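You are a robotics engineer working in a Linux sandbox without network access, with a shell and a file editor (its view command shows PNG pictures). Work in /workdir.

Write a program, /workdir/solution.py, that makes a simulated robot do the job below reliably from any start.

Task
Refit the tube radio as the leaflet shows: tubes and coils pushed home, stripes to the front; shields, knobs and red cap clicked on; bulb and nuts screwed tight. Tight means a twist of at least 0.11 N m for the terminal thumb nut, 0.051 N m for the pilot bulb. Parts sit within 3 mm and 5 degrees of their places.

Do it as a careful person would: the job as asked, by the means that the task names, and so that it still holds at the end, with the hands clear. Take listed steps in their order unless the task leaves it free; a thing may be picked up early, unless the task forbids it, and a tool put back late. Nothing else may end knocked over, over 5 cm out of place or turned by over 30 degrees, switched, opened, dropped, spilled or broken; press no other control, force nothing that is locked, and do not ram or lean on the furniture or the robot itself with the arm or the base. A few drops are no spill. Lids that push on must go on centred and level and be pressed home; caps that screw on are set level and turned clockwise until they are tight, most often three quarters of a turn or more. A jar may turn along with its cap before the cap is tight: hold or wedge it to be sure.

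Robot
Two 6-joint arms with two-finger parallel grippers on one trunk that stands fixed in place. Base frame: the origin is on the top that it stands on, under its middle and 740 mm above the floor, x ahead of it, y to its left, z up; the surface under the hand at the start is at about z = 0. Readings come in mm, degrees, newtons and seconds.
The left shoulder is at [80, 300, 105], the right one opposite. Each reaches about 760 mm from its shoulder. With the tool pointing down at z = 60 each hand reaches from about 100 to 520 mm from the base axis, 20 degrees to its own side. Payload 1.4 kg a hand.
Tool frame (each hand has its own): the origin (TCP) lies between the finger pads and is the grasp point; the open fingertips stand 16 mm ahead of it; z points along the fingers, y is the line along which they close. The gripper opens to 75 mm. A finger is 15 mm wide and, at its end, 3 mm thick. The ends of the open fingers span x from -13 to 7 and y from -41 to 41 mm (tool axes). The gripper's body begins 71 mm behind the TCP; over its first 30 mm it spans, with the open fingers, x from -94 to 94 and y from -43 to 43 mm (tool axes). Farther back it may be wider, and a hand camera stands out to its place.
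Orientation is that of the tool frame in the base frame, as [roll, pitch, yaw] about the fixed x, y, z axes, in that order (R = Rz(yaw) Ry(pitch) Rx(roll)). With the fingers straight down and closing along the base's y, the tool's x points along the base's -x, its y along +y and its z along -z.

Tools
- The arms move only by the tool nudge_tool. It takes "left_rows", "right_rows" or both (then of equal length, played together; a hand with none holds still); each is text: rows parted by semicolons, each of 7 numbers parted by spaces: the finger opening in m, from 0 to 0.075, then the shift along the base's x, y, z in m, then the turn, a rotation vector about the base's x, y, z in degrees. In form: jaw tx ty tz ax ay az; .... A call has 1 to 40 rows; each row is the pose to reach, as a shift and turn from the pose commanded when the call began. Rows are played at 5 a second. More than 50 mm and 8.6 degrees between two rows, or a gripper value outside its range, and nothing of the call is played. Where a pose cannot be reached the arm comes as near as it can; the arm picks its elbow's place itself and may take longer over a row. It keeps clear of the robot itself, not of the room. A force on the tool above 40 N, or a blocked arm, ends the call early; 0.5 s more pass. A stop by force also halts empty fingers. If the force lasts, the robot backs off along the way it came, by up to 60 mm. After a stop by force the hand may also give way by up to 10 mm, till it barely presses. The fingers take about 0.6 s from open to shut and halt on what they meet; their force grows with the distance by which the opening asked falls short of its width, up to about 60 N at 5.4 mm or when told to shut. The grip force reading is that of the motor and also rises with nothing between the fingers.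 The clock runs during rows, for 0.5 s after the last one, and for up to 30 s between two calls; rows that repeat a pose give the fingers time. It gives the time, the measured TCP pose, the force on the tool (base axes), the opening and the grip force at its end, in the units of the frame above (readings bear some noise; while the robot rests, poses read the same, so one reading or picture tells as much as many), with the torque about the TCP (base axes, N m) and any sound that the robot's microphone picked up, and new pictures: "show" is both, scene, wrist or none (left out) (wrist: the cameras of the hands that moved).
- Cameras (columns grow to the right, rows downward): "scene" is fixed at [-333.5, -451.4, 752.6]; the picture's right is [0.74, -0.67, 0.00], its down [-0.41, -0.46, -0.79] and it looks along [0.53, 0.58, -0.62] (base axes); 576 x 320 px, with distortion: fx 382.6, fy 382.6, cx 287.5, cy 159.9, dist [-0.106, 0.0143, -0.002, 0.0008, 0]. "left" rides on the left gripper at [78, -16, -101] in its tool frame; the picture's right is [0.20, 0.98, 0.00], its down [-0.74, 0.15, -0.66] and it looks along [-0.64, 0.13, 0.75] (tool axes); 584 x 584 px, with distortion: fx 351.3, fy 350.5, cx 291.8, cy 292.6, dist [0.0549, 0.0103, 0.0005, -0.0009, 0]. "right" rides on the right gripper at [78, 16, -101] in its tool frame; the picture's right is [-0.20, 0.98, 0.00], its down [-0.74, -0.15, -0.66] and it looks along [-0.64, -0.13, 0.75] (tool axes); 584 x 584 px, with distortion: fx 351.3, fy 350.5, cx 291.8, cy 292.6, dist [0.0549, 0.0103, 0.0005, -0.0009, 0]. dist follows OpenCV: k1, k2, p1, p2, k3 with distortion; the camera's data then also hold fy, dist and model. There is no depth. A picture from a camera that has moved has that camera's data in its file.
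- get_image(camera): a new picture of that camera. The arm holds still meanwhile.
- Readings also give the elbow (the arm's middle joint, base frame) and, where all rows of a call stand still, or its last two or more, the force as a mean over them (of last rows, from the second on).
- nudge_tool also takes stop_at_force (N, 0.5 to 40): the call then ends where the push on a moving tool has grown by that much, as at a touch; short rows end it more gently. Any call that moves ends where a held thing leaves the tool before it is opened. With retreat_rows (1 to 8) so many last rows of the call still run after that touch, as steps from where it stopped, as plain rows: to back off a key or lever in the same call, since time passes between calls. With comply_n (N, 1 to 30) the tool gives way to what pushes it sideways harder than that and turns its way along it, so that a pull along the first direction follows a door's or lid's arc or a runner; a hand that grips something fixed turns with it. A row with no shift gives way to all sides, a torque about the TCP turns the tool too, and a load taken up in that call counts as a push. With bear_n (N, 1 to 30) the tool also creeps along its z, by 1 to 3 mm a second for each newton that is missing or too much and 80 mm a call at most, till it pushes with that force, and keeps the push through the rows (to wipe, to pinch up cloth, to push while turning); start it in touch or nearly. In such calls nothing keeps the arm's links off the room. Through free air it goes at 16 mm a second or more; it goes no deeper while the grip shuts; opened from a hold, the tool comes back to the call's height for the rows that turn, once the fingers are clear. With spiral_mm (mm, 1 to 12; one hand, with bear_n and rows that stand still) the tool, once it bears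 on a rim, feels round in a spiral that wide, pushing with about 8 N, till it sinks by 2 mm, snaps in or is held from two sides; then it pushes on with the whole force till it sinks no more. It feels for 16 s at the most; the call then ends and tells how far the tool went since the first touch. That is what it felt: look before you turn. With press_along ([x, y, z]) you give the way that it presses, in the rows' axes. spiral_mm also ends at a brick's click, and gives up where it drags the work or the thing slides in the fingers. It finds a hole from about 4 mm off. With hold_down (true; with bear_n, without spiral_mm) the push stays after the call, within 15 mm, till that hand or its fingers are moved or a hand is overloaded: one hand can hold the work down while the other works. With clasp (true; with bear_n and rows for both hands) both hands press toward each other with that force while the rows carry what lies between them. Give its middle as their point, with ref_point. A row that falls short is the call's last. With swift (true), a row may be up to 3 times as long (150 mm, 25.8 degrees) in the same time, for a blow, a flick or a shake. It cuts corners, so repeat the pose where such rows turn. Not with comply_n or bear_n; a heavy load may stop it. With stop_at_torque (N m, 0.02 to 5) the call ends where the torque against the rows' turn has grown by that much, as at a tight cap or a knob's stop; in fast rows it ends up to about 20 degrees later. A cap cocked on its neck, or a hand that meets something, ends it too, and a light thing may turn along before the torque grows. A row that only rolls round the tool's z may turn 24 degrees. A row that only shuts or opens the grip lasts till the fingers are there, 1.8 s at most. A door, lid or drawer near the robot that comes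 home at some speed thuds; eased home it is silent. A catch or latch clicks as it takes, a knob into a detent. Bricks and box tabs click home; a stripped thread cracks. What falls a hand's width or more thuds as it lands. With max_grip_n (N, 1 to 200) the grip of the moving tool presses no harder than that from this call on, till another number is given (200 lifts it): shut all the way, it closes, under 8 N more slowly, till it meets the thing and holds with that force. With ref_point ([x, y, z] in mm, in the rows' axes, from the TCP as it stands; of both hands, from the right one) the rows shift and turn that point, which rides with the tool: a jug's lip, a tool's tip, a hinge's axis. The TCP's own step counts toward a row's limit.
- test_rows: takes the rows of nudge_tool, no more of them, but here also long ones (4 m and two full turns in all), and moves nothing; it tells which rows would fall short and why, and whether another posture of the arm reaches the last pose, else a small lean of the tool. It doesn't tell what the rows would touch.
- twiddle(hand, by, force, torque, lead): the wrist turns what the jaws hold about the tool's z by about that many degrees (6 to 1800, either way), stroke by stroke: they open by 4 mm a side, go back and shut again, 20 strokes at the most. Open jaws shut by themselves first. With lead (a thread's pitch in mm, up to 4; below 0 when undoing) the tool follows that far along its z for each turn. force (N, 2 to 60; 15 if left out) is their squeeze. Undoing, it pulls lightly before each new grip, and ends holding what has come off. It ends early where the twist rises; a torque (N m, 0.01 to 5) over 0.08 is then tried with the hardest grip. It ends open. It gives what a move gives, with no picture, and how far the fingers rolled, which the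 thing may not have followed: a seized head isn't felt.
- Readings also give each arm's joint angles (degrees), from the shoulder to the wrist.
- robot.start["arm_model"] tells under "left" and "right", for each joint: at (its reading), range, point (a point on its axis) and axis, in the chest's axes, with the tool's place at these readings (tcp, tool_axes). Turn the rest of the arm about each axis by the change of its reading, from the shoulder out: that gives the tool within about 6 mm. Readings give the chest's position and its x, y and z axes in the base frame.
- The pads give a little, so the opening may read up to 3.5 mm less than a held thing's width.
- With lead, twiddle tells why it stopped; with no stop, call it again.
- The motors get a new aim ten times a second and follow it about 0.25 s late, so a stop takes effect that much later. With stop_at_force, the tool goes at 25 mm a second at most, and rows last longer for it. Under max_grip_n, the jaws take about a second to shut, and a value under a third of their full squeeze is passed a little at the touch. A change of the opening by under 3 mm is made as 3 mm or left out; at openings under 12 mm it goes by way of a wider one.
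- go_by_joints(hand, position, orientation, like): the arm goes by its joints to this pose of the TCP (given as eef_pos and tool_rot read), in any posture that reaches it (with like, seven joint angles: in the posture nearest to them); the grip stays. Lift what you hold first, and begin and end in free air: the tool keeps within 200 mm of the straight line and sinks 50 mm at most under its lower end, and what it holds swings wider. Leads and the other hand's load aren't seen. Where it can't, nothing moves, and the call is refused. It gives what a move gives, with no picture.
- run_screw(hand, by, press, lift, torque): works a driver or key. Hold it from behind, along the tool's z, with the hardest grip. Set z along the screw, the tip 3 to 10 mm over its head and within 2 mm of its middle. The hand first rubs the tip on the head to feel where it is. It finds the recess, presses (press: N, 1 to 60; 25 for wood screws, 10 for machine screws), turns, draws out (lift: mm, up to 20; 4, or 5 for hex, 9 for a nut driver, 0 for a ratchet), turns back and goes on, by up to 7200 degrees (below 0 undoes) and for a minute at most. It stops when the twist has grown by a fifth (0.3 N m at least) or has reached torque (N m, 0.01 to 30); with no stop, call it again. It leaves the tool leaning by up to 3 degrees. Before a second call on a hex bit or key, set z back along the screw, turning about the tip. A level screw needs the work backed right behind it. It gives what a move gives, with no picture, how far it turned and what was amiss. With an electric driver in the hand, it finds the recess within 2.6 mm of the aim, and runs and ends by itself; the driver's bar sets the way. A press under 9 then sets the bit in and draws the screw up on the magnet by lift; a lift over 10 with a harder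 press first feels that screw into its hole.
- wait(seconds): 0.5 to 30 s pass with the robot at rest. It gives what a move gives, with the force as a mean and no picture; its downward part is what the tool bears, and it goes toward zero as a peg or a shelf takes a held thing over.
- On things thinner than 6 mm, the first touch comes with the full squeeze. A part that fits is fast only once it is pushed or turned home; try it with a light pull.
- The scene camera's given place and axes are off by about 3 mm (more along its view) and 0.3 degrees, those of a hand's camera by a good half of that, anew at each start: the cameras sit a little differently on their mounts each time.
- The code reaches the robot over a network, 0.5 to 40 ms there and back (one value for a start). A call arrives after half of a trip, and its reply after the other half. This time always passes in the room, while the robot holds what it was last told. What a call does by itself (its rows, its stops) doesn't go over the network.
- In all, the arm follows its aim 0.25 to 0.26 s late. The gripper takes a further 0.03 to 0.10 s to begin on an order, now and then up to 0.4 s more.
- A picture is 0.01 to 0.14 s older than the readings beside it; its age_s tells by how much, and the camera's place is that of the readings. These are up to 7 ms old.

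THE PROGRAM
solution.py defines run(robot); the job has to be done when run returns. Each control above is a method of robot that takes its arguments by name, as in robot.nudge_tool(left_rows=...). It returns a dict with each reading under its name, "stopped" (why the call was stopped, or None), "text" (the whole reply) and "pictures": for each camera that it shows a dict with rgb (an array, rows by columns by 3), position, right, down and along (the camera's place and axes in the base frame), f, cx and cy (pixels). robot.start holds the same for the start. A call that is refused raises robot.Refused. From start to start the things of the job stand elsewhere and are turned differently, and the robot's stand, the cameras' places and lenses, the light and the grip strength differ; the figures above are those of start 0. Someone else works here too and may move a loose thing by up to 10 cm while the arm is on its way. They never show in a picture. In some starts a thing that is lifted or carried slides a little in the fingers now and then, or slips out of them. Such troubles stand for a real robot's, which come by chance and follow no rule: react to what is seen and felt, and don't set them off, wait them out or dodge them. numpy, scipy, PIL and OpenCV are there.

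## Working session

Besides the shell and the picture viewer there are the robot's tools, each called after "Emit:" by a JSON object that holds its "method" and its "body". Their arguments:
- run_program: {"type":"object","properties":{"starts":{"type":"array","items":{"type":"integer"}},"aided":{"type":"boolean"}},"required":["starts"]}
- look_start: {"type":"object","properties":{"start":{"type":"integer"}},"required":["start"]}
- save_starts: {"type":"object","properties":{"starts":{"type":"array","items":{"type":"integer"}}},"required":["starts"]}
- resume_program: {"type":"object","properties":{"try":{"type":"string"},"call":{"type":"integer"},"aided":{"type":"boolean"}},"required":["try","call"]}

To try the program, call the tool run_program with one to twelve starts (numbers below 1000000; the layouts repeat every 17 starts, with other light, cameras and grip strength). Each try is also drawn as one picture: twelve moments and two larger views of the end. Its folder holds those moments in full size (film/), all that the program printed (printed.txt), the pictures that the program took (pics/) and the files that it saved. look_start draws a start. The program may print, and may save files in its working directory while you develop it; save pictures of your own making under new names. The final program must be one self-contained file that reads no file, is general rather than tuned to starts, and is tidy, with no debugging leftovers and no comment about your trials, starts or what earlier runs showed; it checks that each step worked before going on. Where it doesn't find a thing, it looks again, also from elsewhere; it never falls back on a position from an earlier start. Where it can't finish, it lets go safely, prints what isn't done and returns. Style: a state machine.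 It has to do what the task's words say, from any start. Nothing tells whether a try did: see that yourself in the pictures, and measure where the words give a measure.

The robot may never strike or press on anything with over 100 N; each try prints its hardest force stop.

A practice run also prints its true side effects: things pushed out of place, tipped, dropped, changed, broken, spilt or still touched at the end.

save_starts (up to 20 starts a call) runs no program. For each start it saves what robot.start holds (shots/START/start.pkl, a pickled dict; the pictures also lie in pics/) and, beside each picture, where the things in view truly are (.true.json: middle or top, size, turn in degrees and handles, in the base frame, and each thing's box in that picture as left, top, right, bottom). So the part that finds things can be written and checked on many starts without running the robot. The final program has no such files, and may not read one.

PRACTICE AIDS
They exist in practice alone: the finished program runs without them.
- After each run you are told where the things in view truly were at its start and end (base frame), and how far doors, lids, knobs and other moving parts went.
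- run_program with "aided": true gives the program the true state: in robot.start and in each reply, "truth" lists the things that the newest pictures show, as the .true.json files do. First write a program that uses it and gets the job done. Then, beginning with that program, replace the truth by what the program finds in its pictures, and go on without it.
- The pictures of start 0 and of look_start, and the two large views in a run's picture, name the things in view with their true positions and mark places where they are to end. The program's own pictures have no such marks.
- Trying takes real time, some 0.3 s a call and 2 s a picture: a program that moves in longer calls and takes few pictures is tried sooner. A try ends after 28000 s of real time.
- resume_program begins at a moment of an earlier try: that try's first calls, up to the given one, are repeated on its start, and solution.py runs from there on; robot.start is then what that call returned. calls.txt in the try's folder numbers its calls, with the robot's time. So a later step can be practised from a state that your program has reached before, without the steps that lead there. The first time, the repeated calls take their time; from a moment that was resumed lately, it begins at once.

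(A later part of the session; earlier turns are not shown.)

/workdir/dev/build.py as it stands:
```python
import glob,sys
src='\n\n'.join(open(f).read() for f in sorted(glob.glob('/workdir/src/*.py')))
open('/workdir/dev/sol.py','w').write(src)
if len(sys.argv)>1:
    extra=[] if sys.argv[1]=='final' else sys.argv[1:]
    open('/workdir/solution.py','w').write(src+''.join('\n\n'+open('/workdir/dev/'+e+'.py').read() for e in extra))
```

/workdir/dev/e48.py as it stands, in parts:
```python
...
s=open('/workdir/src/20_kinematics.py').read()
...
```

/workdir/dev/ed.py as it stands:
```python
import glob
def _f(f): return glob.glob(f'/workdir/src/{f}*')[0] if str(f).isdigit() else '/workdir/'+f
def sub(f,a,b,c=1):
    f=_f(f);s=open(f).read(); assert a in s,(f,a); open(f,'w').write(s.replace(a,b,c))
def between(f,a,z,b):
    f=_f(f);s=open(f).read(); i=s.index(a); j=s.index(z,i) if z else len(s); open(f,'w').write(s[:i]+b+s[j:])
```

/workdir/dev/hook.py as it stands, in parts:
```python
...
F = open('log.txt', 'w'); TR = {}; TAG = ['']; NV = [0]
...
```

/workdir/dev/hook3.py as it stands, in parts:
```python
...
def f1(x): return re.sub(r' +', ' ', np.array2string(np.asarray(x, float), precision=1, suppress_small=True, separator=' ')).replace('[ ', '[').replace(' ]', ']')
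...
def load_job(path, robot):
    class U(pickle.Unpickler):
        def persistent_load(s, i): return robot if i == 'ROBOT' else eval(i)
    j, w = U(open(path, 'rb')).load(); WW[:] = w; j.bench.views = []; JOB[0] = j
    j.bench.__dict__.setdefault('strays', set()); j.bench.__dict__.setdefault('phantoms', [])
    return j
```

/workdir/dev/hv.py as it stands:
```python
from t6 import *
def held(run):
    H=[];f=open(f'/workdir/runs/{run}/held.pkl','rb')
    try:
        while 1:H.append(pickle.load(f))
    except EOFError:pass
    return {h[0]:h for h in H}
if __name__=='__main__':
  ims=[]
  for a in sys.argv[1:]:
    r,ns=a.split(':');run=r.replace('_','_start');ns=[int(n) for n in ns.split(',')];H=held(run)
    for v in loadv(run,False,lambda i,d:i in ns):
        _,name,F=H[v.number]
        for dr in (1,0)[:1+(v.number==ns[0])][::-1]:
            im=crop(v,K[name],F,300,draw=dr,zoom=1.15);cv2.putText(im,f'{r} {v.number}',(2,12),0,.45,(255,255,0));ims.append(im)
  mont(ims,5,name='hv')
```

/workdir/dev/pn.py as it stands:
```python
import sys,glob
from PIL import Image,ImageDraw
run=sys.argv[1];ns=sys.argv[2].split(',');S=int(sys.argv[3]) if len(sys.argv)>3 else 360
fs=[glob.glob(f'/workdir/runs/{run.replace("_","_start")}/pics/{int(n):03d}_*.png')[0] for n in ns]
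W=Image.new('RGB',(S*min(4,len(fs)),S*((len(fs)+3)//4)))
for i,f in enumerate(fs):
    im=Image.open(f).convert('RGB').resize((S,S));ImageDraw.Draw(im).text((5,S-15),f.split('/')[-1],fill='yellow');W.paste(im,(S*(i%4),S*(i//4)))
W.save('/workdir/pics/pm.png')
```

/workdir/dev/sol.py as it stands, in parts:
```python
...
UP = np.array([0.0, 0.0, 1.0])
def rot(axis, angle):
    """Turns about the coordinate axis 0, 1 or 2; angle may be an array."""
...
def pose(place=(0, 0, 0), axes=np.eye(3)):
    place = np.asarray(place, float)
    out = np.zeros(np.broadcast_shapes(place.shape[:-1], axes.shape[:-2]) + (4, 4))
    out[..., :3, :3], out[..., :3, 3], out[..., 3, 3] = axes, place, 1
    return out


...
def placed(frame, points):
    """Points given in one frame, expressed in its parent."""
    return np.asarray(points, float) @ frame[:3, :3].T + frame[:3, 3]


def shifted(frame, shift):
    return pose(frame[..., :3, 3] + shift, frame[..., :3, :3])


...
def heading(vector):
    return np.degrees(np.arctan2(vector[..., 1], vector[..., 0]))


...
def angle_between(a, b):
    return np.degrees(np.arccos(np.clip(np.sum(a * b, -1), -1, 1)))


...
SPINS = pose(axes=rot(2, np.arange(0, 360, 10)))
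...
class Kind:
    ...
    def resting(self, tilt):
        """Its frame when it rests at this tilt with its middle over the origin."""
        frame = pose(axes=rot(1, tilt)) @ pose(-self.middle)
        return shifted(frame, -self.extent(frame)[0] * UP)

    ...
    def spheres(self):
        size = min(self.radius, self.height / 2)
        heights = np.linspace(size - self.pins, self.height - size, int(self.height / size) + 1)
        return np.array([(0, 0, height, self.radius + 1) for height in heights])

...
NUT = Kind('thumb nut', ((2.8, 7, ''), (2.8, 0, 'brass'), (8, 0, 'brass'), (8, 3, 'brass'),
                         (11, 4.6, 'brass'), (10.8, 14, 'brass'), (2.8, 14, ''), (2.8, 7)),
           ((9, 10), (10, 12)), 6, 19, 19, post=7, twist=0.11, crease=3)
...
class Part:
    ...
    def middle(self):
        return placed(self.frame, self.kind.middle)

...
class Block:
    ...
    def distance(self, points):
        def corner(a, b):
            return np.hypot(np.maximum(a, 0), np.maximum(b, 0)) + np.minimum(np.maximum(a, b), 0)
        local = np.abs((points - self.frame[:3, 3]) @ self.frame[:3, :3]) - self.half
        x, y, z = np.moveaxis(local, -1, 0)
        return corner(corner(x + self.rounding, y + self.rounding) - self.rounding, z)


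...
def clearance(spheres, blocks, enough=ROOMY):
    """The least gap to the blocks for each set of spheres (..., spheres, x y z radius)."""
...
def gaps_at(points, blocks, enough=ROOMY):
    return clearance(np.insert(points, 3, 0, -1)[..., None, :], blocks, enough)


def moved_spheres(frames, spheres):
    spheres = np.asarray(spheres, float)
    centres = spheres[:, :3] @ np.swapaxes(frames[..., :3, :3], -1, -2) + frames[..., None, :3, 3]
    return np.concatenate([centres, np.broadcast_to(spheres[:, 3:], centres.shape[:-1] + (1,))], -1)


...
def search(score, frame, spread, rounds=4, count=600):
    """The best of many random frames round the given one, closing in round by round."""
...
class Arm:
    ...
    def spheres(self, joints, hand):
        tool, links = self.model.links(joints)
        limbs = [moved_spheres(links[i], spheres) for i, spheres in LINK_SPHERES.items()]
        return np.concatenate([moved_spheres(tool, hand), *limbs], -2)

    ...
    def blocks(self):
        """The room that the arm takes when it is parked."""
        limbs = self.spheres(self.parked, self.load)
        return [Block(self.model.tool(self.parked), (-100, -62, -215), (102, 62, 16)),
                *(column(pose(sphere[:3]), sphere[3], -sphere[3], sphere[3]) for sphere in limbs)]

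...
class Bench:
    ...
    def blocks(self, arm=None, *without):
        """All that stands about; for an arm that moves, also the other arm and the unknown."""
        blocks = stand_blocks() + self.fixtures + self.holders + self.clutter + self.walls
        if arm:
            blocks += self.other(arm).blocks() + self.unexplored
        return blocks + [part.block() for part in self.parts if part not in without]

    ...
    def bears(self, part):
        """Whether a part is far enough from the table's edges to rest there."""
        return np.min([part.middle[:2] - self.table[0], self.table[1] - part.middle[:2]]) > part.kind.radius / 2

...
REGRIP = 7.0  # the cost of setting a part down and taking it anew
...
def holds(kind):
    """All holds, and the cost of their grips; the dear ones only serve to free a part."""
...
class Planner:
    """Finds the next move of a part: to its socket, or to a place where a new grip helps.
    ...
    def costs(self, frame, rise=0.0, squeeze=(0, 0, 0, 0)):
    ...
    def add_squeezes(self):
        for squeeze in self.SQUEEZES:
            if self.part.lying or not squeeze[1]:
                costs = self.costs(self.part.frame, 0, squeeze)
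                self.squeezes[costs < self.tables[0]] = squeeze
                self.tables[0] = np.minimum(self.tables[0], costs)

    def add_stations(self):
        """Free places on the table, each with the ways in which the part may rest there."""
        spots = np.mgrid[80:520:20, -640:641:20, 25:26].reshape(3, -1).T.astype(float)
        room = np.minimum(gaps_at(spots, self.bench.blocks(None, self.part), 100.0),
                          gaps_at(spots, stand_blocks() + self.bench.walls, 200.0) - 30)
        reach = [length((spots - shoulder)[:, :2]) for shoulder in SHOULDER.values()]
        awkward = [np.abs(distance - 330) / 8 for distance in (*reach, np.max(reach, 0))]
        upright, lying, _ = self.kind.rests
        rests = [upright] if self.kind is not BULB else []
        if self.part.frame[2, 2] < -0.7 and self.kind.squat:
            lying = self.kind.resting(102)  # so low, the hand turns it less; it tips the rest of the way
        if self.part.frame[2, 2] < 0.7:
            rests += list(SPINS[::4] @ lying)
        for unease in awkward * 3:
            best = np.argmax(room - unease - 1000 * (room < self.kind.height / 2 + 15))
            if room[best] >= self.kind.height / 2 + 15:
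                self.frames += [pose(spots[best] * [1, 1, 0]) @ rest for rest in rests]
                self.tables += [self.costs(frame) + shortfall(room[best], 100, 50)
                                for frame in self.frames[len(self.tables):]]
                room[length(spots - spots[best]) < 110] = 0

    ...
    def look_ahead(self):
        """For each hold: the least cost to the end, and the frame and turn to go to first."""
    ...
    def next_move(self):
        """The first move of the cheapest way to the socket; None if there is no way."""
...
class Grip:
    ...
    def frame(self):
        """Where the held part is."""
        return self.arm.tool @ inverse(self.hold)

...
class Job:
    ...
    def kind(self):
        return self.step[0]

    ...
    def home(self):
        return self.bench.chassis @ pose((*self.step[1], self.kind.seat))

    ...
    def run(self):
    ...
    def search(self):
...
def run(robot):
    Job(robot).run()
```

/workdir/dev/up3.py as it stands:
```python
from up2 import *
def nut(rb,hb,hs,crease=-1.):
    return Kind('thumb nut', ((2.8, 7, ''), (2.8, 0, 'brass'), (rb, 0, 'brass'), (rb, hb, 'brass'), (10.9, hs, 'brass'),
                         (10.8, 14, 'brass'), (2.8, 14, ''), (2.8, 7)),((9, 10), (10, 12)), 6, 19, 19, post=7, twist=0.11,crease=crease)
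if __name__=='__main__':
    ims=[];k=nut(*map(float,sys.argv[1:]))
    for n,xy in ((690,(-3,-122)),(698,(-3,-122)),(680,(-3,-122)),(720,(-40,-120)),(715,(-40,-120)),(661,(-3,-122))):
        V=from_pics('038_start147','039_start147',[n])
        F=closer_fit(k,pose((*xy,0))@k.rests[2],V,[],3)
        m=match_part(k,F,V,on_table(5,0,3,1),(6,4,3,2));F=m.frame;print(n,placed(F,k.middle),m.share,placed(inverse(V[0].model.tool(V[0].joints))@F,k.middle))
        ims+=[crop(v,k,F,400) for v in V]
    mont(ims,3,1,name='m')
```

```bash
cd /workdir/dev; cat up1.py | head -30; echo ----; cat up4.py | head -40; echo ----; cat upx.py; echo ---; cat rp.py; sed -n '/^def knob/,/^$/p;/KNOB = /p' ../src/30*
```

```text
import os,sys
os.makedirs('/tmp/w_start0',exist_ok=True);os.chdir('/tmp/w_start0')
exec(''.join(open(f'/workdir/dev/{f}.py').read()+'\n' for f in ('sol','hook','kk','hook3')))
Planner.objection=lambda s,e:0
def chain_of(j,kind,frame,n=6):
    b=j.bench;step=[s for s in STEPS if s[0] is kind][0];j.step=step
    p=Part(kind,frame,1);out=[]
    for _ in range(n):
        m=Planner(b,p,j.home,[],REGRIP).next_move()
        if m is None: out.append('NONE');break
        h=m.hold;t0,t1=p.frame@h,m.goal@h
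        def low(t): s=moved_spheres(t,hand_spheres(m.arm.hand,round(m.opening)));z=s[:,2]-s[:,3];return f'{z.min():.1f}'+('t' if np.argmin(z)<8 else 'b')
        gp=placed(inverse(h),kind.middle)
        out.append(f"{m.arm.hand[0]} c{m.cost:.0f} p{np.degrees(np.arctan2(-h[2,0],-h[2,2])):.0f} mid{gp[0]:.0f},{gp[2]:.0f} w{m.opening-kind.opening:.0f} tool {angle_between(t0[:3,2],-UP):.0f}>{angle_between(t1[:3,2],-UP):.0f} low {low(t0)}>{low(t1)} to {angle_between(m.goal[:3,2],UP):.0f}"+'S'*int(m.to_socket))
        if m.to_socket: break
        p.frame=m.goal
    return out
if __name__=='__main__':
    j=load_job('/workdir/runs/039_start147/st/1.pkl',None)
    for kind in [K[k.replace('_',' ')] for k in sys.argv[1:]]:
      for r in (2,1):
        for xy in ((160,-130),(230,80),(-10,-110),(280,-500)):
            print(kind.name,r,xy,' | '.join(chain_of(j,kind,pose((*xy,0))@kind.rests[r])),flush=True)
----
from up3 import *
from hv import held
KS=[NUT,nut(8,3,4.6),nut(8,3,4.6,3.)]
def both(k,m,V): return '/'.join(f'{sureness(k,closer_fit(k,pose(m*(1,1,0))@k.rests[r],V,[],3),V,[]):.2f}' for r in (0,2)).replace('0.','.')
for ns,xy in (((675,680),(-3,-122)),((715,720),(-40,-120)),((728,),(-40,-120)),((661,),(-3,-122)),((690,),(-3,-122))):
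    V=from_pics('038_start147','039_start147',ns);print('INV',ns,[both(k,np.r_[xy,0],V) for k in KS])
for run in runs('026','028','033','036','039'):
    H=held(run);L=open(f'/workdir/runs/{run}/log.txt').read();out=[]
    for blk in re.findall(r' INSPECT.*\n((?:  .*\n)*)',L):
        m=re.search(r'insp (\d+) \S+ (\S+)',blk)
        if not m or H[int(m[1])][1]!='thumb nut' or m[2]=='None' or abs(H[int(m[1])][2][2,2])<.7: continue
        ns=[int(n) for n in re.findall(r"\((\d+), '",blk)];V=loadv(run,False,lambda i,d:i in ns)
        out.append(' '.join(both(k,H[int(m[1])][2][:3,3],V) for k in KS))
    print(run[:3],run[9:],' | '.join(out),flush=True)
----
LIMIT[:] = 9000, 25
N_ = int(os.getcwd().split('start')[1])
UPSET = {0: [(NUT, (78, 166)), (SMALL_KNOB, (86, 166)), (SLIM_TUBE, (None,))],
         1: [(NUT, (78, 166)), (LARGE_KNOB, (86, 166)), (POWER_TUBE, (None,))],
         2: [(NUT, (78, 166)), (SMALL_KNOB, (86, 166)), (LARGE_KNOB, (86, 166)), (RECTIFIER, (None,))]}[N_ % 3]
def upset(j, kind, tilts):
    b = j.bench; part = b.loose(kind)[0]; j.step = [s for s in STEPS if s[0] is kind][0]
    for tilt in tilts:
        new = b.inspect(part, trusted=True)
        if new is None: pr('UPSET lost', kind.name); return part
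        part = j.part = new; pr('UPSET', kind.name, f1(part.middle), 'tilt', round(angle_between(part.frame[:3, 2], UP)), 'to', tilt)
        P = Planner(b, part, j.home, [], REGRIP); P.add_stations()
        spots = list(dict.fromkeys(tuple(placed(f, kind.middle)[:2].round()) for f in P.frames[2:]))
        rest = kind.rests[1] if tilt is None else kind.resting(tilt)
        ends = [P.costs(pose((*s, 0))@sp@kind.resting(tilts[-1])).min(1, keepdims=True) for s in spots[:4] for sp in SPINS[::3]] if tilt != tilts[-1] else None
        best = (np.inf,)
        for s in spots[:6]:
            for sp in SPINS[::3]:
                F = pose((*s, 0))@sp@rest; there = P.costs(F); total = P.tables[0]+there.min(1, keepdims=True)
                c = total.min()+(0 if ends is None else np.min(P.costs(pose((*s, 0))@sp@kind.rests[1])+np.min(ends, 0)))
                if c < best[0]:
                    a, spin, h = np.unravel_index(np.argmin(total), total.shape)
                    best = (c, Move(c, b.arms[a], P.holds[spin, h], kind.opening, F@SPINS[np.argmin(there[a, :, h])-spin], False))
        if len(best) < 2: pr('UPSET no move'); return part
        g = j.grip = Grip(b, part, best[1]); g.approach(); g.take(); g.lift(); g.carry(best[1].goal); g.set_down(); g.release(); j.grip = None
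    return part
def run(robot):
    j = JOB[0] = Job(robot); j.survey(); b = j.bench; Job.survey = lambda j: j.lose(j.part.middle); Job.finish = lambda j: State.DONE
    for kind, tilts in UPSET:
        j.done = [s for s in STEPS if s is not [s for s in STEPS if s[0] is kind][0]]
        if not b.loose(kind): continue
        try: j.part = upset(j, kind, tilts)
        except Trouble as t:
            pr('UPSET trouble', t)
            if j.grip: j.let_go(); j.grip = None
        for p in b.loose(kind):
            if p is not j.part: p.step = [s for s in STEPS if s[0] is kind][-1]
        b.strays.add(kind); pr('UPSET over', f1(j.part.middle)); j.run()
---
from ei import *
from types import SimpleNamespace as NS
from multiprocessing import Pool
class A:
    jaw=0;heard=''
    def __init__(s,V): s.V=list(V)
    def look(s): s.v=s.V.pop(0);s.model=s.v.model;s.tool=s.model.tool(s.v.joints);return s.v
    def set_jaw(s,*a,**k): s.width=s.V[0].width
def replay(e):
    k=K[e['name']];V=[mkview(d) for d in e['V']];a=A(V);B=chassis_blocks(e['C'])+stand_blocks(e['W'])
    b=NS(blocks=lambda *x:B,views=[],chassis=e['C']);p=Part(k,e['F0'],.5)
    g=Grip(b,p,Move(0,a,inverse(e['F0'])@V[1].model.tool(V[1].joints),k.opening,None,True))
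    g.refit(on_table(2.5,2*p.lying,.6),(12,8,4,2));g.refit(on_table(1.5,2*p.lying,.5),(6,3,2));g.close();sl=''
    while a.V:
        an=g.anchor;m=g.measure(a.look());sl+='.S'[int(length((inverse(an)-inverse(g.anchor))[:3,3])>.01)]
    P=Bench.as_seen(b,a.v,e['W']);d=placed(P,e['t']['centre'])-placed(g.frame,k.middle)
    return e['name'].split()[1],length(d[:2]),abs(angle_between(g.frame[:3,2],UP)-e['t']['tilt']),m.share,sl,f"{e['run'][9:]} {e['clock']} p{e['pitch']} #{a.v.number}",d[2]
def one(f): return [replay(e) for e in pickle.load(open(f,'rb')) if re.search(sys.argv[1],e['name'])]
if __name__=='__main__':
  R=sum(Pool(2).map(one,sorted(glob.glob('seqs/*.pkl'))),[])
  for n in sorted({r[0] for r in R}):
    Q=[r for r in R if r[0]==n];E=np.array([r[1:4] for r in Q])
    print(f'{n:7}{len(Q):3} xy med {np.median(E[:,0]):.2f} rms {np.sqrt(np.mean(E[:,0]**2)):.2f} tilt {np.sqrt(np.mean(E[:,1]**2)):.1f} share {E[:,2].mean():.2f} slips {sum("S" in r[4] for r in Q)} ',' | '.join(f'{r[5]} {r[4]} {r[1]:.1f}/{r[2]:.0f}' for r in Q if r[1]>2.5 or r[2]>3.5),[round(float(r[1]),1) for r in Q]*(sys.argv[1]!='.'))
def knob(name, colour, skirt, inlay):
    outline = ((0, 0, ''), (3.3, 0, colour), (skirt, 0, colour), (skirt, 2.5, colour),
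               (skirt - 1, 3.5, colour), (skirt - 1.7, 18, colour), (skirt - 2.5, 19.4, colour + ' wood grey'),
               (inlay, 19.4, 'brass'), (inlay - 0.5, 20, 'brass'), (0, 20.1))
    return Kind(name, outline, ((12, 9), (14, 11)), 3, 16, 16, post=5)

SMALL_KNOB = knob('small knob', 'brown', 13.3, 6.3)
LARGE_KNOB = knob('large knob', 'dark', 19.3, 9.7)
```

```bash
cd /workdir/dev; cat > u6.py <<'EOF'
from up1 import *
j=load_job('/workdir/runs/049_start205/st/9.pkl',None);b=j.bench;p=j.part
print(p.frame,b.chassis[:3,3],[(h.frame[:2,3],h.half) for h in b.holders],clearance(moved_spheres(p.frame,NUT.spheres()),b.blocks(None,p),99.))
P=Planner(b,p,j.home,[],REGRIP);P.add_squeezes();P.add_stations();ahead=P.look_ahead()[0]
pit=np.degrees(np.arctan2(-P.holds[0,:,2,0],-P.holds[0,:,2,2])).round()
for a in (0,1):
    print('here',[(int(pit[h]),h,round(float(P.tables[0][a,:,h].min()))) for h in range(len(pit)) if np.isfinite(P.tables[0][a,:,h].min())])
    print('ahead',[(int(pit[h]),h,round(float(ahead[a,:,h].min()))) for h in range(len(pit)) if np.isfinite(ahead[a,:,h].min()) and abs(pit[h])>100])
b.parts.remove(p)
for y in range(640,-400,-80):
    out=''
    for x in range(0,600,40):
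        q=Part(NUT,pose((x,y,0))@NUT.rests[2],1)
        if clearance(moved_spheres(q.frame,NUT.spheres()),b.blocks())<0: out+='   #';continue
        P.part=q;c=(P.costs(q.frame)+ahead).min();out+=f'{c:4.0f}'
    print(f'{y:5}',out)
EOF
export OMP_NUM_THREADS=1 OPENBLAS_NUM_THREADS=1; python u6.py; ls ../runs/049_start205/pics | grep png | sort -n | sed -n '82,94p' | tr '\n' ' '
```

```text
[[ -1.    0.    0.  199. ]
 [  0.    1.    0.  483.3]
 [ -0.    0.   -1.   14. ]
 [  0.    0.    0.    1. ]] [277.2 110.7  50. ] [(array([309.7, 435.5]), array([106.,  66.,  10.])), (array([ 359.1, -201.2]), array([116.,  33.,  10.]))] 37.62572669286769
here [(-150, 0, 21), (150, 30, 22), (170, 31, 17), (-150, 32, 19), (-130, 33, 22), (150, 62, 20), (170, 63, 8), (-150, 64, 1), (-145, 65, 1), (-140, 66, 1), (-135, 67, 1), (-130, 68, 1), (145, 72, 1), (150, 73, 1)]
ahead []
here []
ahead []
  640  inf inf inf inf inf inf inf inf inf inf inf inf inf inf   #
  560  inf inf inf inf inf inf inf inf inf inf inf inf inf inf inf
  480  inf inf inf inf inf inf   #   #   #   # inf inf inf inf inf
  400  inf   #   # inf inf inf   #   #   #   # inf inf inf inf inf
  320    #   #   #   # inf inf inf inf   #   # inf inf   #   #   #
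  240  inf   #   # inf   #   #   #   #   #   # inf inf   #   #   #
  160  inf inf   # inf   #   #   #   #   #   # inf inf   #   #   #
   80  inf inf inf inf   #   #   #   #   #   # inf inf   #   #   #
    0    #   #   #   #   #   #   #   #   #   #   #   #   #   #   #
  -80  inf inf inf inf inf   #   #   #   #   #   # inf   #   #   #
 -160  inf inf inf inf inf inf inf   #   #   #   # inf inf inf inf
 -240  inf   #   #   # inf inf inf inf   #   #   # inf inf inf inf
 -320    #   #   #   # inf inf inf inf   #   #   # inf inf inf inf
620_left.png 625_left.png 630_left.png 639_left.png 656_left.png 661_left.png 669_left.png 687_left.png 692_left.png 700_left.png 714_left.png 719_left.png 725_left.png 
```

```bash
cd /workdir/dev; cat > u7.py <<'EOF'
from up1 import *
j=load_job('/workdir/runs/049_start205/st/9.pkl',None);b=j.bench;p=j.part
P=Planner(b,p,j.home,[],REGRIP);P.add_squeezes();P.add_stations();ahead=P.look_ahead()[0]
pit=np.degrees(np.arctan2(-P.holds[0,:,2,0],-P.holds[0,:,2,2])).round().astype(int)
print(b.table,len(P.frames),angle_between(NUT.rests[1][:3,2],UP))
for i in range(2,len(P.frames),10):
    T=np.min(P.tables[i+1:i+10],0)
    print(P.frames[i][:2,3],*[f'\n   {a} up {sorted(set(pit[np.isfinite(P.tables[i][a].min(0))].tolist()))}\n   ly {sorted(set(pit[np.isfinite(T[a].min(0))].tolist()))}'.replace(', ',' ') for a in (0,1)])
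for y in range(720,-100,-40):
    print(f'{y:5}',''.join(f'{max(0,gaps_at(np.array([x,y,25.]),b.blocks(None,p),100.)):4.0f}' for x in range(0,600,40)))
EOF
export OMP_NUM_THREADS=1 OPENBLAS_NUM_THREADS=1; python u7.py; python pn.py 049_205 625,656,661,669 400
```

```text
[[-110 -570]
 [ 680  800]] 92 90.0
[140. 620.] 
   0 up [-36 -30 -24 -18 -12 -6 0 6 12 18 24 30 36 42 48]
   ly [-140 -135 -130 -110 -90 -75 -60 -54 75 90 110 130 135 140 145 150] 
   1 up []
   ly []
[ 240. -460.] 
   0 up []
   ly [] 
   1 up [-36 -30 -24 -18 -12 -6 0 6 12 18 24 30 36 42 48]
   ly [-140 -135 -130 -110 -90 -75 -60 -54 75 90 110 130 135 140 145 150]
[ 240. -280.] 
   0 up [36 42 48]
   ly [-60 -54 140 145 150] 
   1 up [-36 -30 -24 -18 -12 -6 0 6 12 18 24 30 36 42 48]
   ly [-140 -135 -130 -110 -90 -75 -60 -54 75 90 110 130 135 140 145 150]
[340. 640.] 
   0 up [-36 -30 -24 -18 -12 -6 0 6 12 18 24 30 36 42 48]
   ly [-130 -110 -90 -75 -60 -54 75 90 110 130 135 140 145 150] 
   1 up []
   ly []
[ 380. -480.] 
   0 up []
   ly [] 
   1 up [-18 -12 -6 0 6 12 18 24 30 36 42 48]
   ly [-110 -90 -75 -60 -54 90 110 130 135 140 145 150]
[ 120. -100.] 
   0 up [-36 -30 -24 -18 -12 -6 0 6 12 18 24 30 36 42 48]
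   ly [-135 -130 -110 -90 -75 -60 -54 90 110 130 135 140 145 150] 
   1 up [-36 -30 -24 -18 -12 -6 0 6 12 18 24 30 36 42 48]
   ly [-130 -110 -90 -75 -60 -54 75 90 110 130 135 140 145 150]
[480. 440.] 
   0 up [-36 -30 -24 -18 -12 -6 0 6 12 18 24 30 36 42 48]
   ly [-130 -110 -90 -75 -60 -54 75 90 110 130 135 140 145 150] 
   1 up []
   ly []
[ 480. -180.] 
   0 up [48]
   ly [145 150] 
   1 up [-30 -24 -18 -12 -6 0 6 12 18 24 30 36 42 48]
   ly [-110 -90 -75 -60 -54 75 90 110 130 135 140 145 150]
[140.  20.] 
   0 up [6 12 18 24]
   ly [-90 -75 110 130 135] 
   1 up [-18 -12 -6 6 12 18 24 30]
   ly [-90 -75 110 130]
  720  100 100 100 100 100 100 100 100 100 100 100  67  28   0   0
  680  100 100 100 100 100 100 100 100 100 100 100  73  40  12   0
  640  100 100 100 100 100 100  93  94  98 100 100  96  68  40  12
  600  100 100 100 100 100  77  54  54  59  63  68  85  96  68  40
  560  100 100 100 100  98  58  21  15  19  24  30  59  96  96  72
  520  100 100 100 100  93  53  14   5   5   0  15  54  93 100 100
  480   76  74  74  76  88  48  10   0   5   2  19  58  98 100 100
  440   39  35  35  39  68  44   6   5   3   0  24  63 100 100 100
  400   19   7   7  19  58  39   5   0   5   5  28  68  77  77  77
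  360   19   7   7  19  58  34   5   5   0   4  33  53  37  37  37
  320    7   0   0   7  31  29  18  13   9   6  35  38   2   0   0
  280    7   0   0   7  11   0   0   0   0   0  19  38   2   0   0
  240   19   7   7  19  11   0   0   0   0   0  19  38   2   0   0
  200   19   7   7  19  10   0   0   0   0   0  20  38   2   0   0
  160   39  28   0  14  10   0   0   0   0   0  20  38   2   0   0
  120   63  27   4   0  10   0   0   0   0   0  20  38   2   0   0
   80   29  38  35  12  10   0   0   0   0   0  20  38   2   0   0
   40    0   6  11  17  10   0   0   0   0   0  15  12   2   0   0
    0    0   0   0   3  10   0   0   0   0   0   9   6   3   0   0
  -40    0   6  10   0  10   0   0   0   0   0  20  39   3   0   0
  -80   29  38  30  33  15  11  11  11  10   7  10  39   3   0   0
```

View /workdir/pics/pm.png

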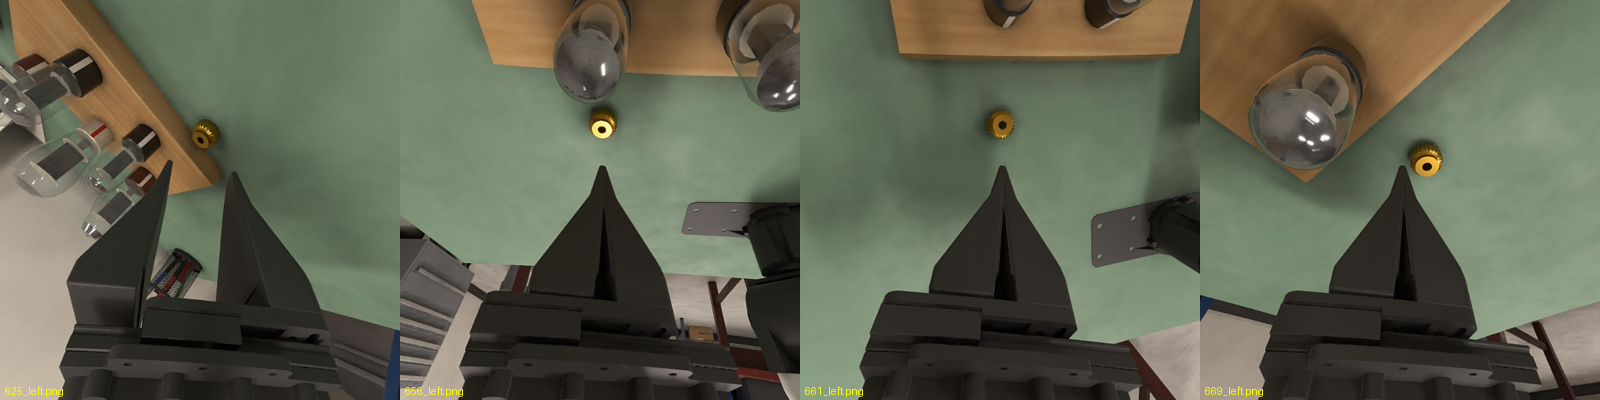

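```bash
cd /workdir/dev; cat > u8.py <<'EOF'
from up1 import *
import glob
from multiprocessing import Pool
def one(run):
    L=open(run+'/log.txt').read();out=[];seen=set();rg=np.random.default_rng(int(run[-3:])+int(sys.argv[3]))
    for n,name in re.findall(r' PLAN s(\d+) .*\n(?:   obj.*\n)*MOVE (\D+) ',L):
        j=load_job(f'{run}/st/{n}.pkl',None)
        if id(j.step) in seen or j.part.step or not re.search(sys.argv[2],name): continue
        seen.add(id(j.step));b=j.bench;b.park=lambda a:None;k=j.kind;src=j.part.middle;b.parts.remove(j.part)
        for a in b.arms:a.would_refuse=lambda aims,jaw:np.zeros(2,bool)
        for r in ((1,2) if k.squat else (1,)):
            for _ in range(200):
                xy=src+(j.home[:3,3]-src)*rg.random()+rg.normal(0,70,3);F=pose(xy*(1,1,0),rot(2,rg.random()*360))@k.rests[r]
                if b.fixtures[0].distance(xy*(1,1,0)+25*UP)<-10: F=shifted(F,50*UP)
                p=Part(k,F,1)
                if b.bears(p) and clearance(moved_spheres(F,k.spheres()),b.blocks())>-1.1 and p.middle[0]>0: break
            else: continue
            ch=[]
            for _ in range(7):
                m=Planner(b,p,j.home,[],REGRIP+max(0,2*len(ch)-4)).next_move()
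                if m is None: break
                ch.append('S' if m.to_socket else 'r' if not m.opening else f'{angle_between(m.goal[:3,2],UP):.0f}')
                if m.to_socket: break
                G=m.goal;c=placed(G,k.middle)
                if m.opening and k.squat:
                    t=angle_between(G[:3,2],UP);G=pose(c*(1,1,0),rot(2,heading(G[:3,2])))@k.rests[int(t>45)]
                p.frame=G
            out.append((name,r,ch[-1:]==['S'],f'{run[-3:]} s{n} {f1(placed(F,k.middle).round())} yaw{heading(F[:3,2]):.0f} room {clearance(moved_spheres(F,k.spheres()),[x for x in b.blocks() if F[2,3]<50 or x is not b.fixtures[0]],99.):.0f} {" ".join(ch)}',F))
    return out
if __name__=='__main__':
    R=sum(Pool(2).map(one,sorted(glob.glob('/workdir/runs/'+sys.argv[1])),1),[]);pickle.dump(R,open('/workdir/dev/U8.pkl','wb'))
    for key in sorted({r[:2] for r in R}):
        Q=[r for r in R if r[:2]==key];print(key,sum(r[2] for r in Q),len(Q),' | '.join(r[3] for r in Q if not r[2]))
EOF
cat > e52.py <<'EOF'
from ed import *
sub(70,'''            rests += list(SPINS[::4] @ lying)
''','''            rests += list(SPINS[::4] @ lying) + list(SPINS[::4] @ self.kind.resting(22)) * bool(self.kind.squat)
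''')
sub(70,'''        """Free places on the table, each with the ways in which the part may rest there."""''','''        """Free places on the table, each with the ways in which the part may be set down there.
        A squat part may be let go at a slant; it tips the rest of the way."""''')
sub(70,"  # so low, the hand turns it less; it tips the rest of the way","")
EOF
python e52.py; python build.py; export OMP_NUM_THREADS=1 OPENBLAS_NUM_THREADS=1; time python u8.py '049*' . 0
```

```text
('blue coil', 1) 11 11 
('large knob', 1) 11 11 
('large knob', 2) 11 11 
('pilot bulb', 1) 11 11 
('power tube', 1) 22 22 
('rectifier tube', 1) 11 11 
('red cap', 1) 11 11 
('red coil', 1) 11 11 
('slim tube', 1) 22 22 
('small knob', 1) 21 22 200 s15 [395. -241. 12.] yaw-136 room 3 
('small knob', 2) 22 22 
('thumb nut', 1) 24 24 
('thumb nut', 2) 24 24 
('tube shield', 1) 22 22 
('yellow coil', 1) 11 11 
real	7m39.668s
user	14m0.215s
sys	0m6.266s
```

```bash
cd /workdir/dev; cat res.py res.txt; grep -n " 567.2\| 633.9" ../runs/049_start205/calls.txt | head -4; cd ../runs; for r in 200 201; do grep -B14 -A12 "STOP" 049_start$r/log.txt | grep -v look | cut -c1-150 | tail -19; done
```

```text
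def run(robot):
    src, n, first, until = open('/workdir/dev/res.txt').read().split()
    j = load_job(f'/workdir/runs/{src}/st/{n}.pkl', robot); j.troubles.clear(); j.moves.clear()
    f = Job.choose
    Job.choose = lambda s: State.FINISH if len(s.done) >= int(until) else f(s)
    Job.survey = lambda s: State[first]
    j.run()
028_start82 23 CHOOSE 10
586:586 567.2 s nudge_tool
673:673 633.9 s nudge_tool
  line [-0.3 0.4 -1.] trim [0.8 -0.6 1.2] 2049
   push 5 [0.3 -1. 9.2 0. 0.4] [0.9 -1.2 4.2] 
   push 8 [0.1 -1. 7.2 0.2 0.5] [-4.6 4.4 3.1] 
 FASTEN  2053.1 real 2577 cpu 119
   push 8 [-0. -0.9 4.7 0.2 0.5] [0.5 0.1 6.2] 
   push 12 [-0.2 -0.1 3. 0.3 0.4] [-0.7 0.7 10.3] 
   push 16 [-1.2 0.2 1.3 0.3 0.5] [-1.1 1.1 14.3] 
   push 20 [-2.1 0.6 -0.4 0.3 0.7] [-0.9 -0.6 19.1] 
  STOP left stopped in row 4 (left hand): the force on the tool passed its limit at 40 N (the readings are from after the stop); the commanded pose is
  heard snap
TROUBLE fasten power tube Trouble('stopped in row 4 (left hand): the force on the tool passed its limit at 40 N (the readings are from after the stop)
 RECOVER  2060.6 real 2594 cpu 119
 CHECK  2064.7 real 2599 cpu 119
  gauge 242 -0.7 T[0. 0. 0.5] y-90/-90 t0/0
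DONE 16 power tube 2066 True T[0. 0. 0.5] y-90/-90 t0/0
 CHOOSE s38 2065.5 real 2601 cpu 119
 INSPECT  2065.5 real 2601 cpu 119
  stock +powtub53 -powtub64 missing []
  insp 244 0.64 (0.53, '[0.3 -0.1 0.]', 'T[-0.1 0.7 0.5] y-94/-90 t0/0')
  plate [0. 0.1 -0.1 -0. -0. 0.]
  line [-0.1 -0.1 0.3] trim [-0.2 -0.7 -0.4] 1784
   push 5 [-0.6 0.2 10.5 0.1 0.4] [-0.1 -1.1 3.1] 
   push 8 [-0.9 -0.1 8.9 0.1 0.3] [1.3 -0.5 5.4] 
   push 11 [-1.3 -0.3 5.2 0.2 0.6] [0.3 -1.3 7.6] 
 FASTEN  1788.5 real 2181 cpu 111
   push 8 [-1. -0.4 5.1 -0. 0.2] [-2. 0.8 7.4] 
   push 12 [-1.3 -0.2 4.1 0. 0.3] [0.3 0. 10.5] 
   push 16 [-2. -0.2 3.1 -0. 0.4] [0.9 0. 14.8] 
  STOP left stopped in row 4 (left hand): the force on the tool passed its limit at 40 N (the readings are from after the stop); the commanded pose is
  heard snap
TROUBLE fasten slim tube Trouble('stopped in row 4 (left hand): the force on the tool passed its limit at 40 N (the readings are from after the stop);
 RECOVER  1793.7 real 2191 cpu 111
 CHECK  1797.6 real 2195 cpu 111
  gauge 212 1.1 T[0. 0. -0.] y-90/-90 t0/0
DONE 12 slim tube 1798 True T[0. 0. -0.] y-90/-90 t0/0
 CHOOSE s32 1798.3 real 2196 cpu 111
 INSPECT  1798.3 real 2196 cpu 111
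  stock +tubshi43 -tubshi44 missing []
```

```bash
cd /workdir/dev; echo "049_start205 6 CHOOSE 2" > res.txt; python build.py hook kk hook3 res
```

```text
(no output)
```

Emit:
{"method": "resume_program", "body": {"try": "049_start205", "call": 586, "aided": true}}

```text
start 205: the program ran to its end; ended at 928 s after 369 calls; force stops 0; side effects: none; picture: runs/050_start205/film.png
truly, at the start (base frame, mm): terminal thumb nut middle [542.0, 453.0, 7.0], turned 67.0 degrees; pilot bulb middle [235.0, -122.0, 8.0], turned 73.0 degrees; red bulb cap middle [344.0, -388.0, 14.0], turned 7.0 degrees; small knob middle [131.0, -220.0, 10.0], turned 20.0 degrees; large knob middle [422.0, 15.0, 10.0], turned -144.0 degrees; small knob middle [282.0, -182.0, 10.0], turned 164.0 degrees; red coil middle [359.0, -177.0, 41.0], turned -91.0 degrees; yellow coil middle [480.0, -286.0, 17.0], turned -89.0 degrees; blue coil middle [360.0, -117.0, 41.0], turned -91.0 degrees; slim tube middle [279.0, 474.0, 50.0], turned -97.0 degrees; slim tube middle [270.0, 405.0, 50.0], turned -97.0 degrees; tube shield middle [99.0, -10.0, 20.0], turned 110.0 degrees; tube shield middle [104.0, 129.0, 20.0], turned -37.0 degrees; power tube middle [352.0, 501.0, 62.0], turned -97.0 degrees; power tube middle [336.0, 362.0, 62.0], turned -97.0 degrees; rectifier tube middle [344.0, 431.0, 63.0], turned -97.0 degrees
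truly, at the end (base frame, mm): terminal thumb nut middle [207.0, 262.0, 63.0], turned -63.0 degrees; terminal thumb nut middle [207.0, 212.0, 63.0], turned -7.0 degrees; pilot bulb middle [235.0, -122.0, 8.0], turned 73.0 degrees; red bulb cap middle [344.0, -388.0, 14.0], turned 7.0 degrees; small knob middle [131.0, -220.0, 10.0], turned 20.0 degrees; large knob middle [422.0, 15.0, 10.0], turned -144.0 degrees; small knob middle [282.0, -182.0, 10.0], turned 164.0 degrees; red coil middle [359.0, -177.0, 41.0], turned -91.0 degrees; yellow coil middle [480.0, -286.0, 17.0], turned -89.0 degrees; blue coil middle [360.0, -117.0, 41.0], turned -91.0 degrees; slim tube middle [279.0, 474.0, 50.0], turned -97.0 degrees; slim tube middle [271.0, 405.0, 50.0], turned -97.0 degrees; tube shield middle [99.0, -10.0, 20.0], turned 110.0 degrees; tube shield middle [104.0, 129.0, 20.0], turned -37.0 degrees; power tube middle [353.0, 501.0, 62.0], turned -97.0 degrees; power tube middle [336.0, 362.0, 62.0], turned -97.0 degrees
Not done: pilot bulb, red cap, large knob, small knob, small knob, blue coil, yellow coil, red coil, slim tube, slim tube, tube shield, tube shield, rectifier tube, power tube, power tube.
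```

```bash
cd /workdir/runs; grep -E "stock|TROUBLE|STOP|^MOVE|^DONE|insp|close" 050_start205/log.txt | cut -c1-150
```

```text
  stock +thunut80![208. 263. 63.] +pilbul81 +larkno81 +smakno78 +redcap77 +smakno74 +blucoi74 +powtub72 +redcoi72 +yelcoi72 +slitub72 +thunut69![234. 
  insp 1 0.78 (0.69, '[1.3 0.2 0.]', 'T[-0.9 -0.8 0.] y-43/-90 t180/180')
MOVE thumb nut 573 cost 17.8 left pitch -130 [233.9 508.6 7.] -> [146.4 622.3 13.5] False wider 0 cpu 2.5
  close [-0.3 0. 0.1 0.2 0.1 0.2] 19.8 trim [1. -0.9 -1.3]
  stock +thunut53![143. 619. 11.] -thunut69![140. 620. 12.] missing []
  insp 7 0.69 (0.53, '[2.6 -1.5 -1.]', 'T[-0.3 0.4 -1.] y-71/107 t90/90')
MOVE thumb nut 613 cost 7.2 left pitch -54 [142.6 618.5 11.] -> [137.4 620. 3.] False wider 0 cpu 2.6
  close [0.1 0. -0.3 0.1 -0. -0.1] 19.1 trim [0.3 -0.9 -2.6]
  stock +thunut71![136. 620. 7.] -thunut53![140. 620. 9.] missing []
  insp 13 0.53 (0.71, '[-4.5 0.2 -2.5]', 'T[-0.2 0.7 0.] y23/-90 t0/0')
MOVE thumb nut 655 cost 0.1 left pitch 0 [135.5 620.2 7.] -> [207.5 212.8 56.] True wider 0 cpu 0.1
  close [-0.6 0. 1. 0. -0.1 -0.] 19.1 trim [0.6 -0.9 -2.4]
DONE 2 thumb nut 924 True T[0. 0. 0.] y-7/-90 t0/0
```

```bash
cd /workdir/dev; python build.py hook kk hook3; cp -r ../src src_051; cp sol.py final_051.py
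```

```text
(no output)
```

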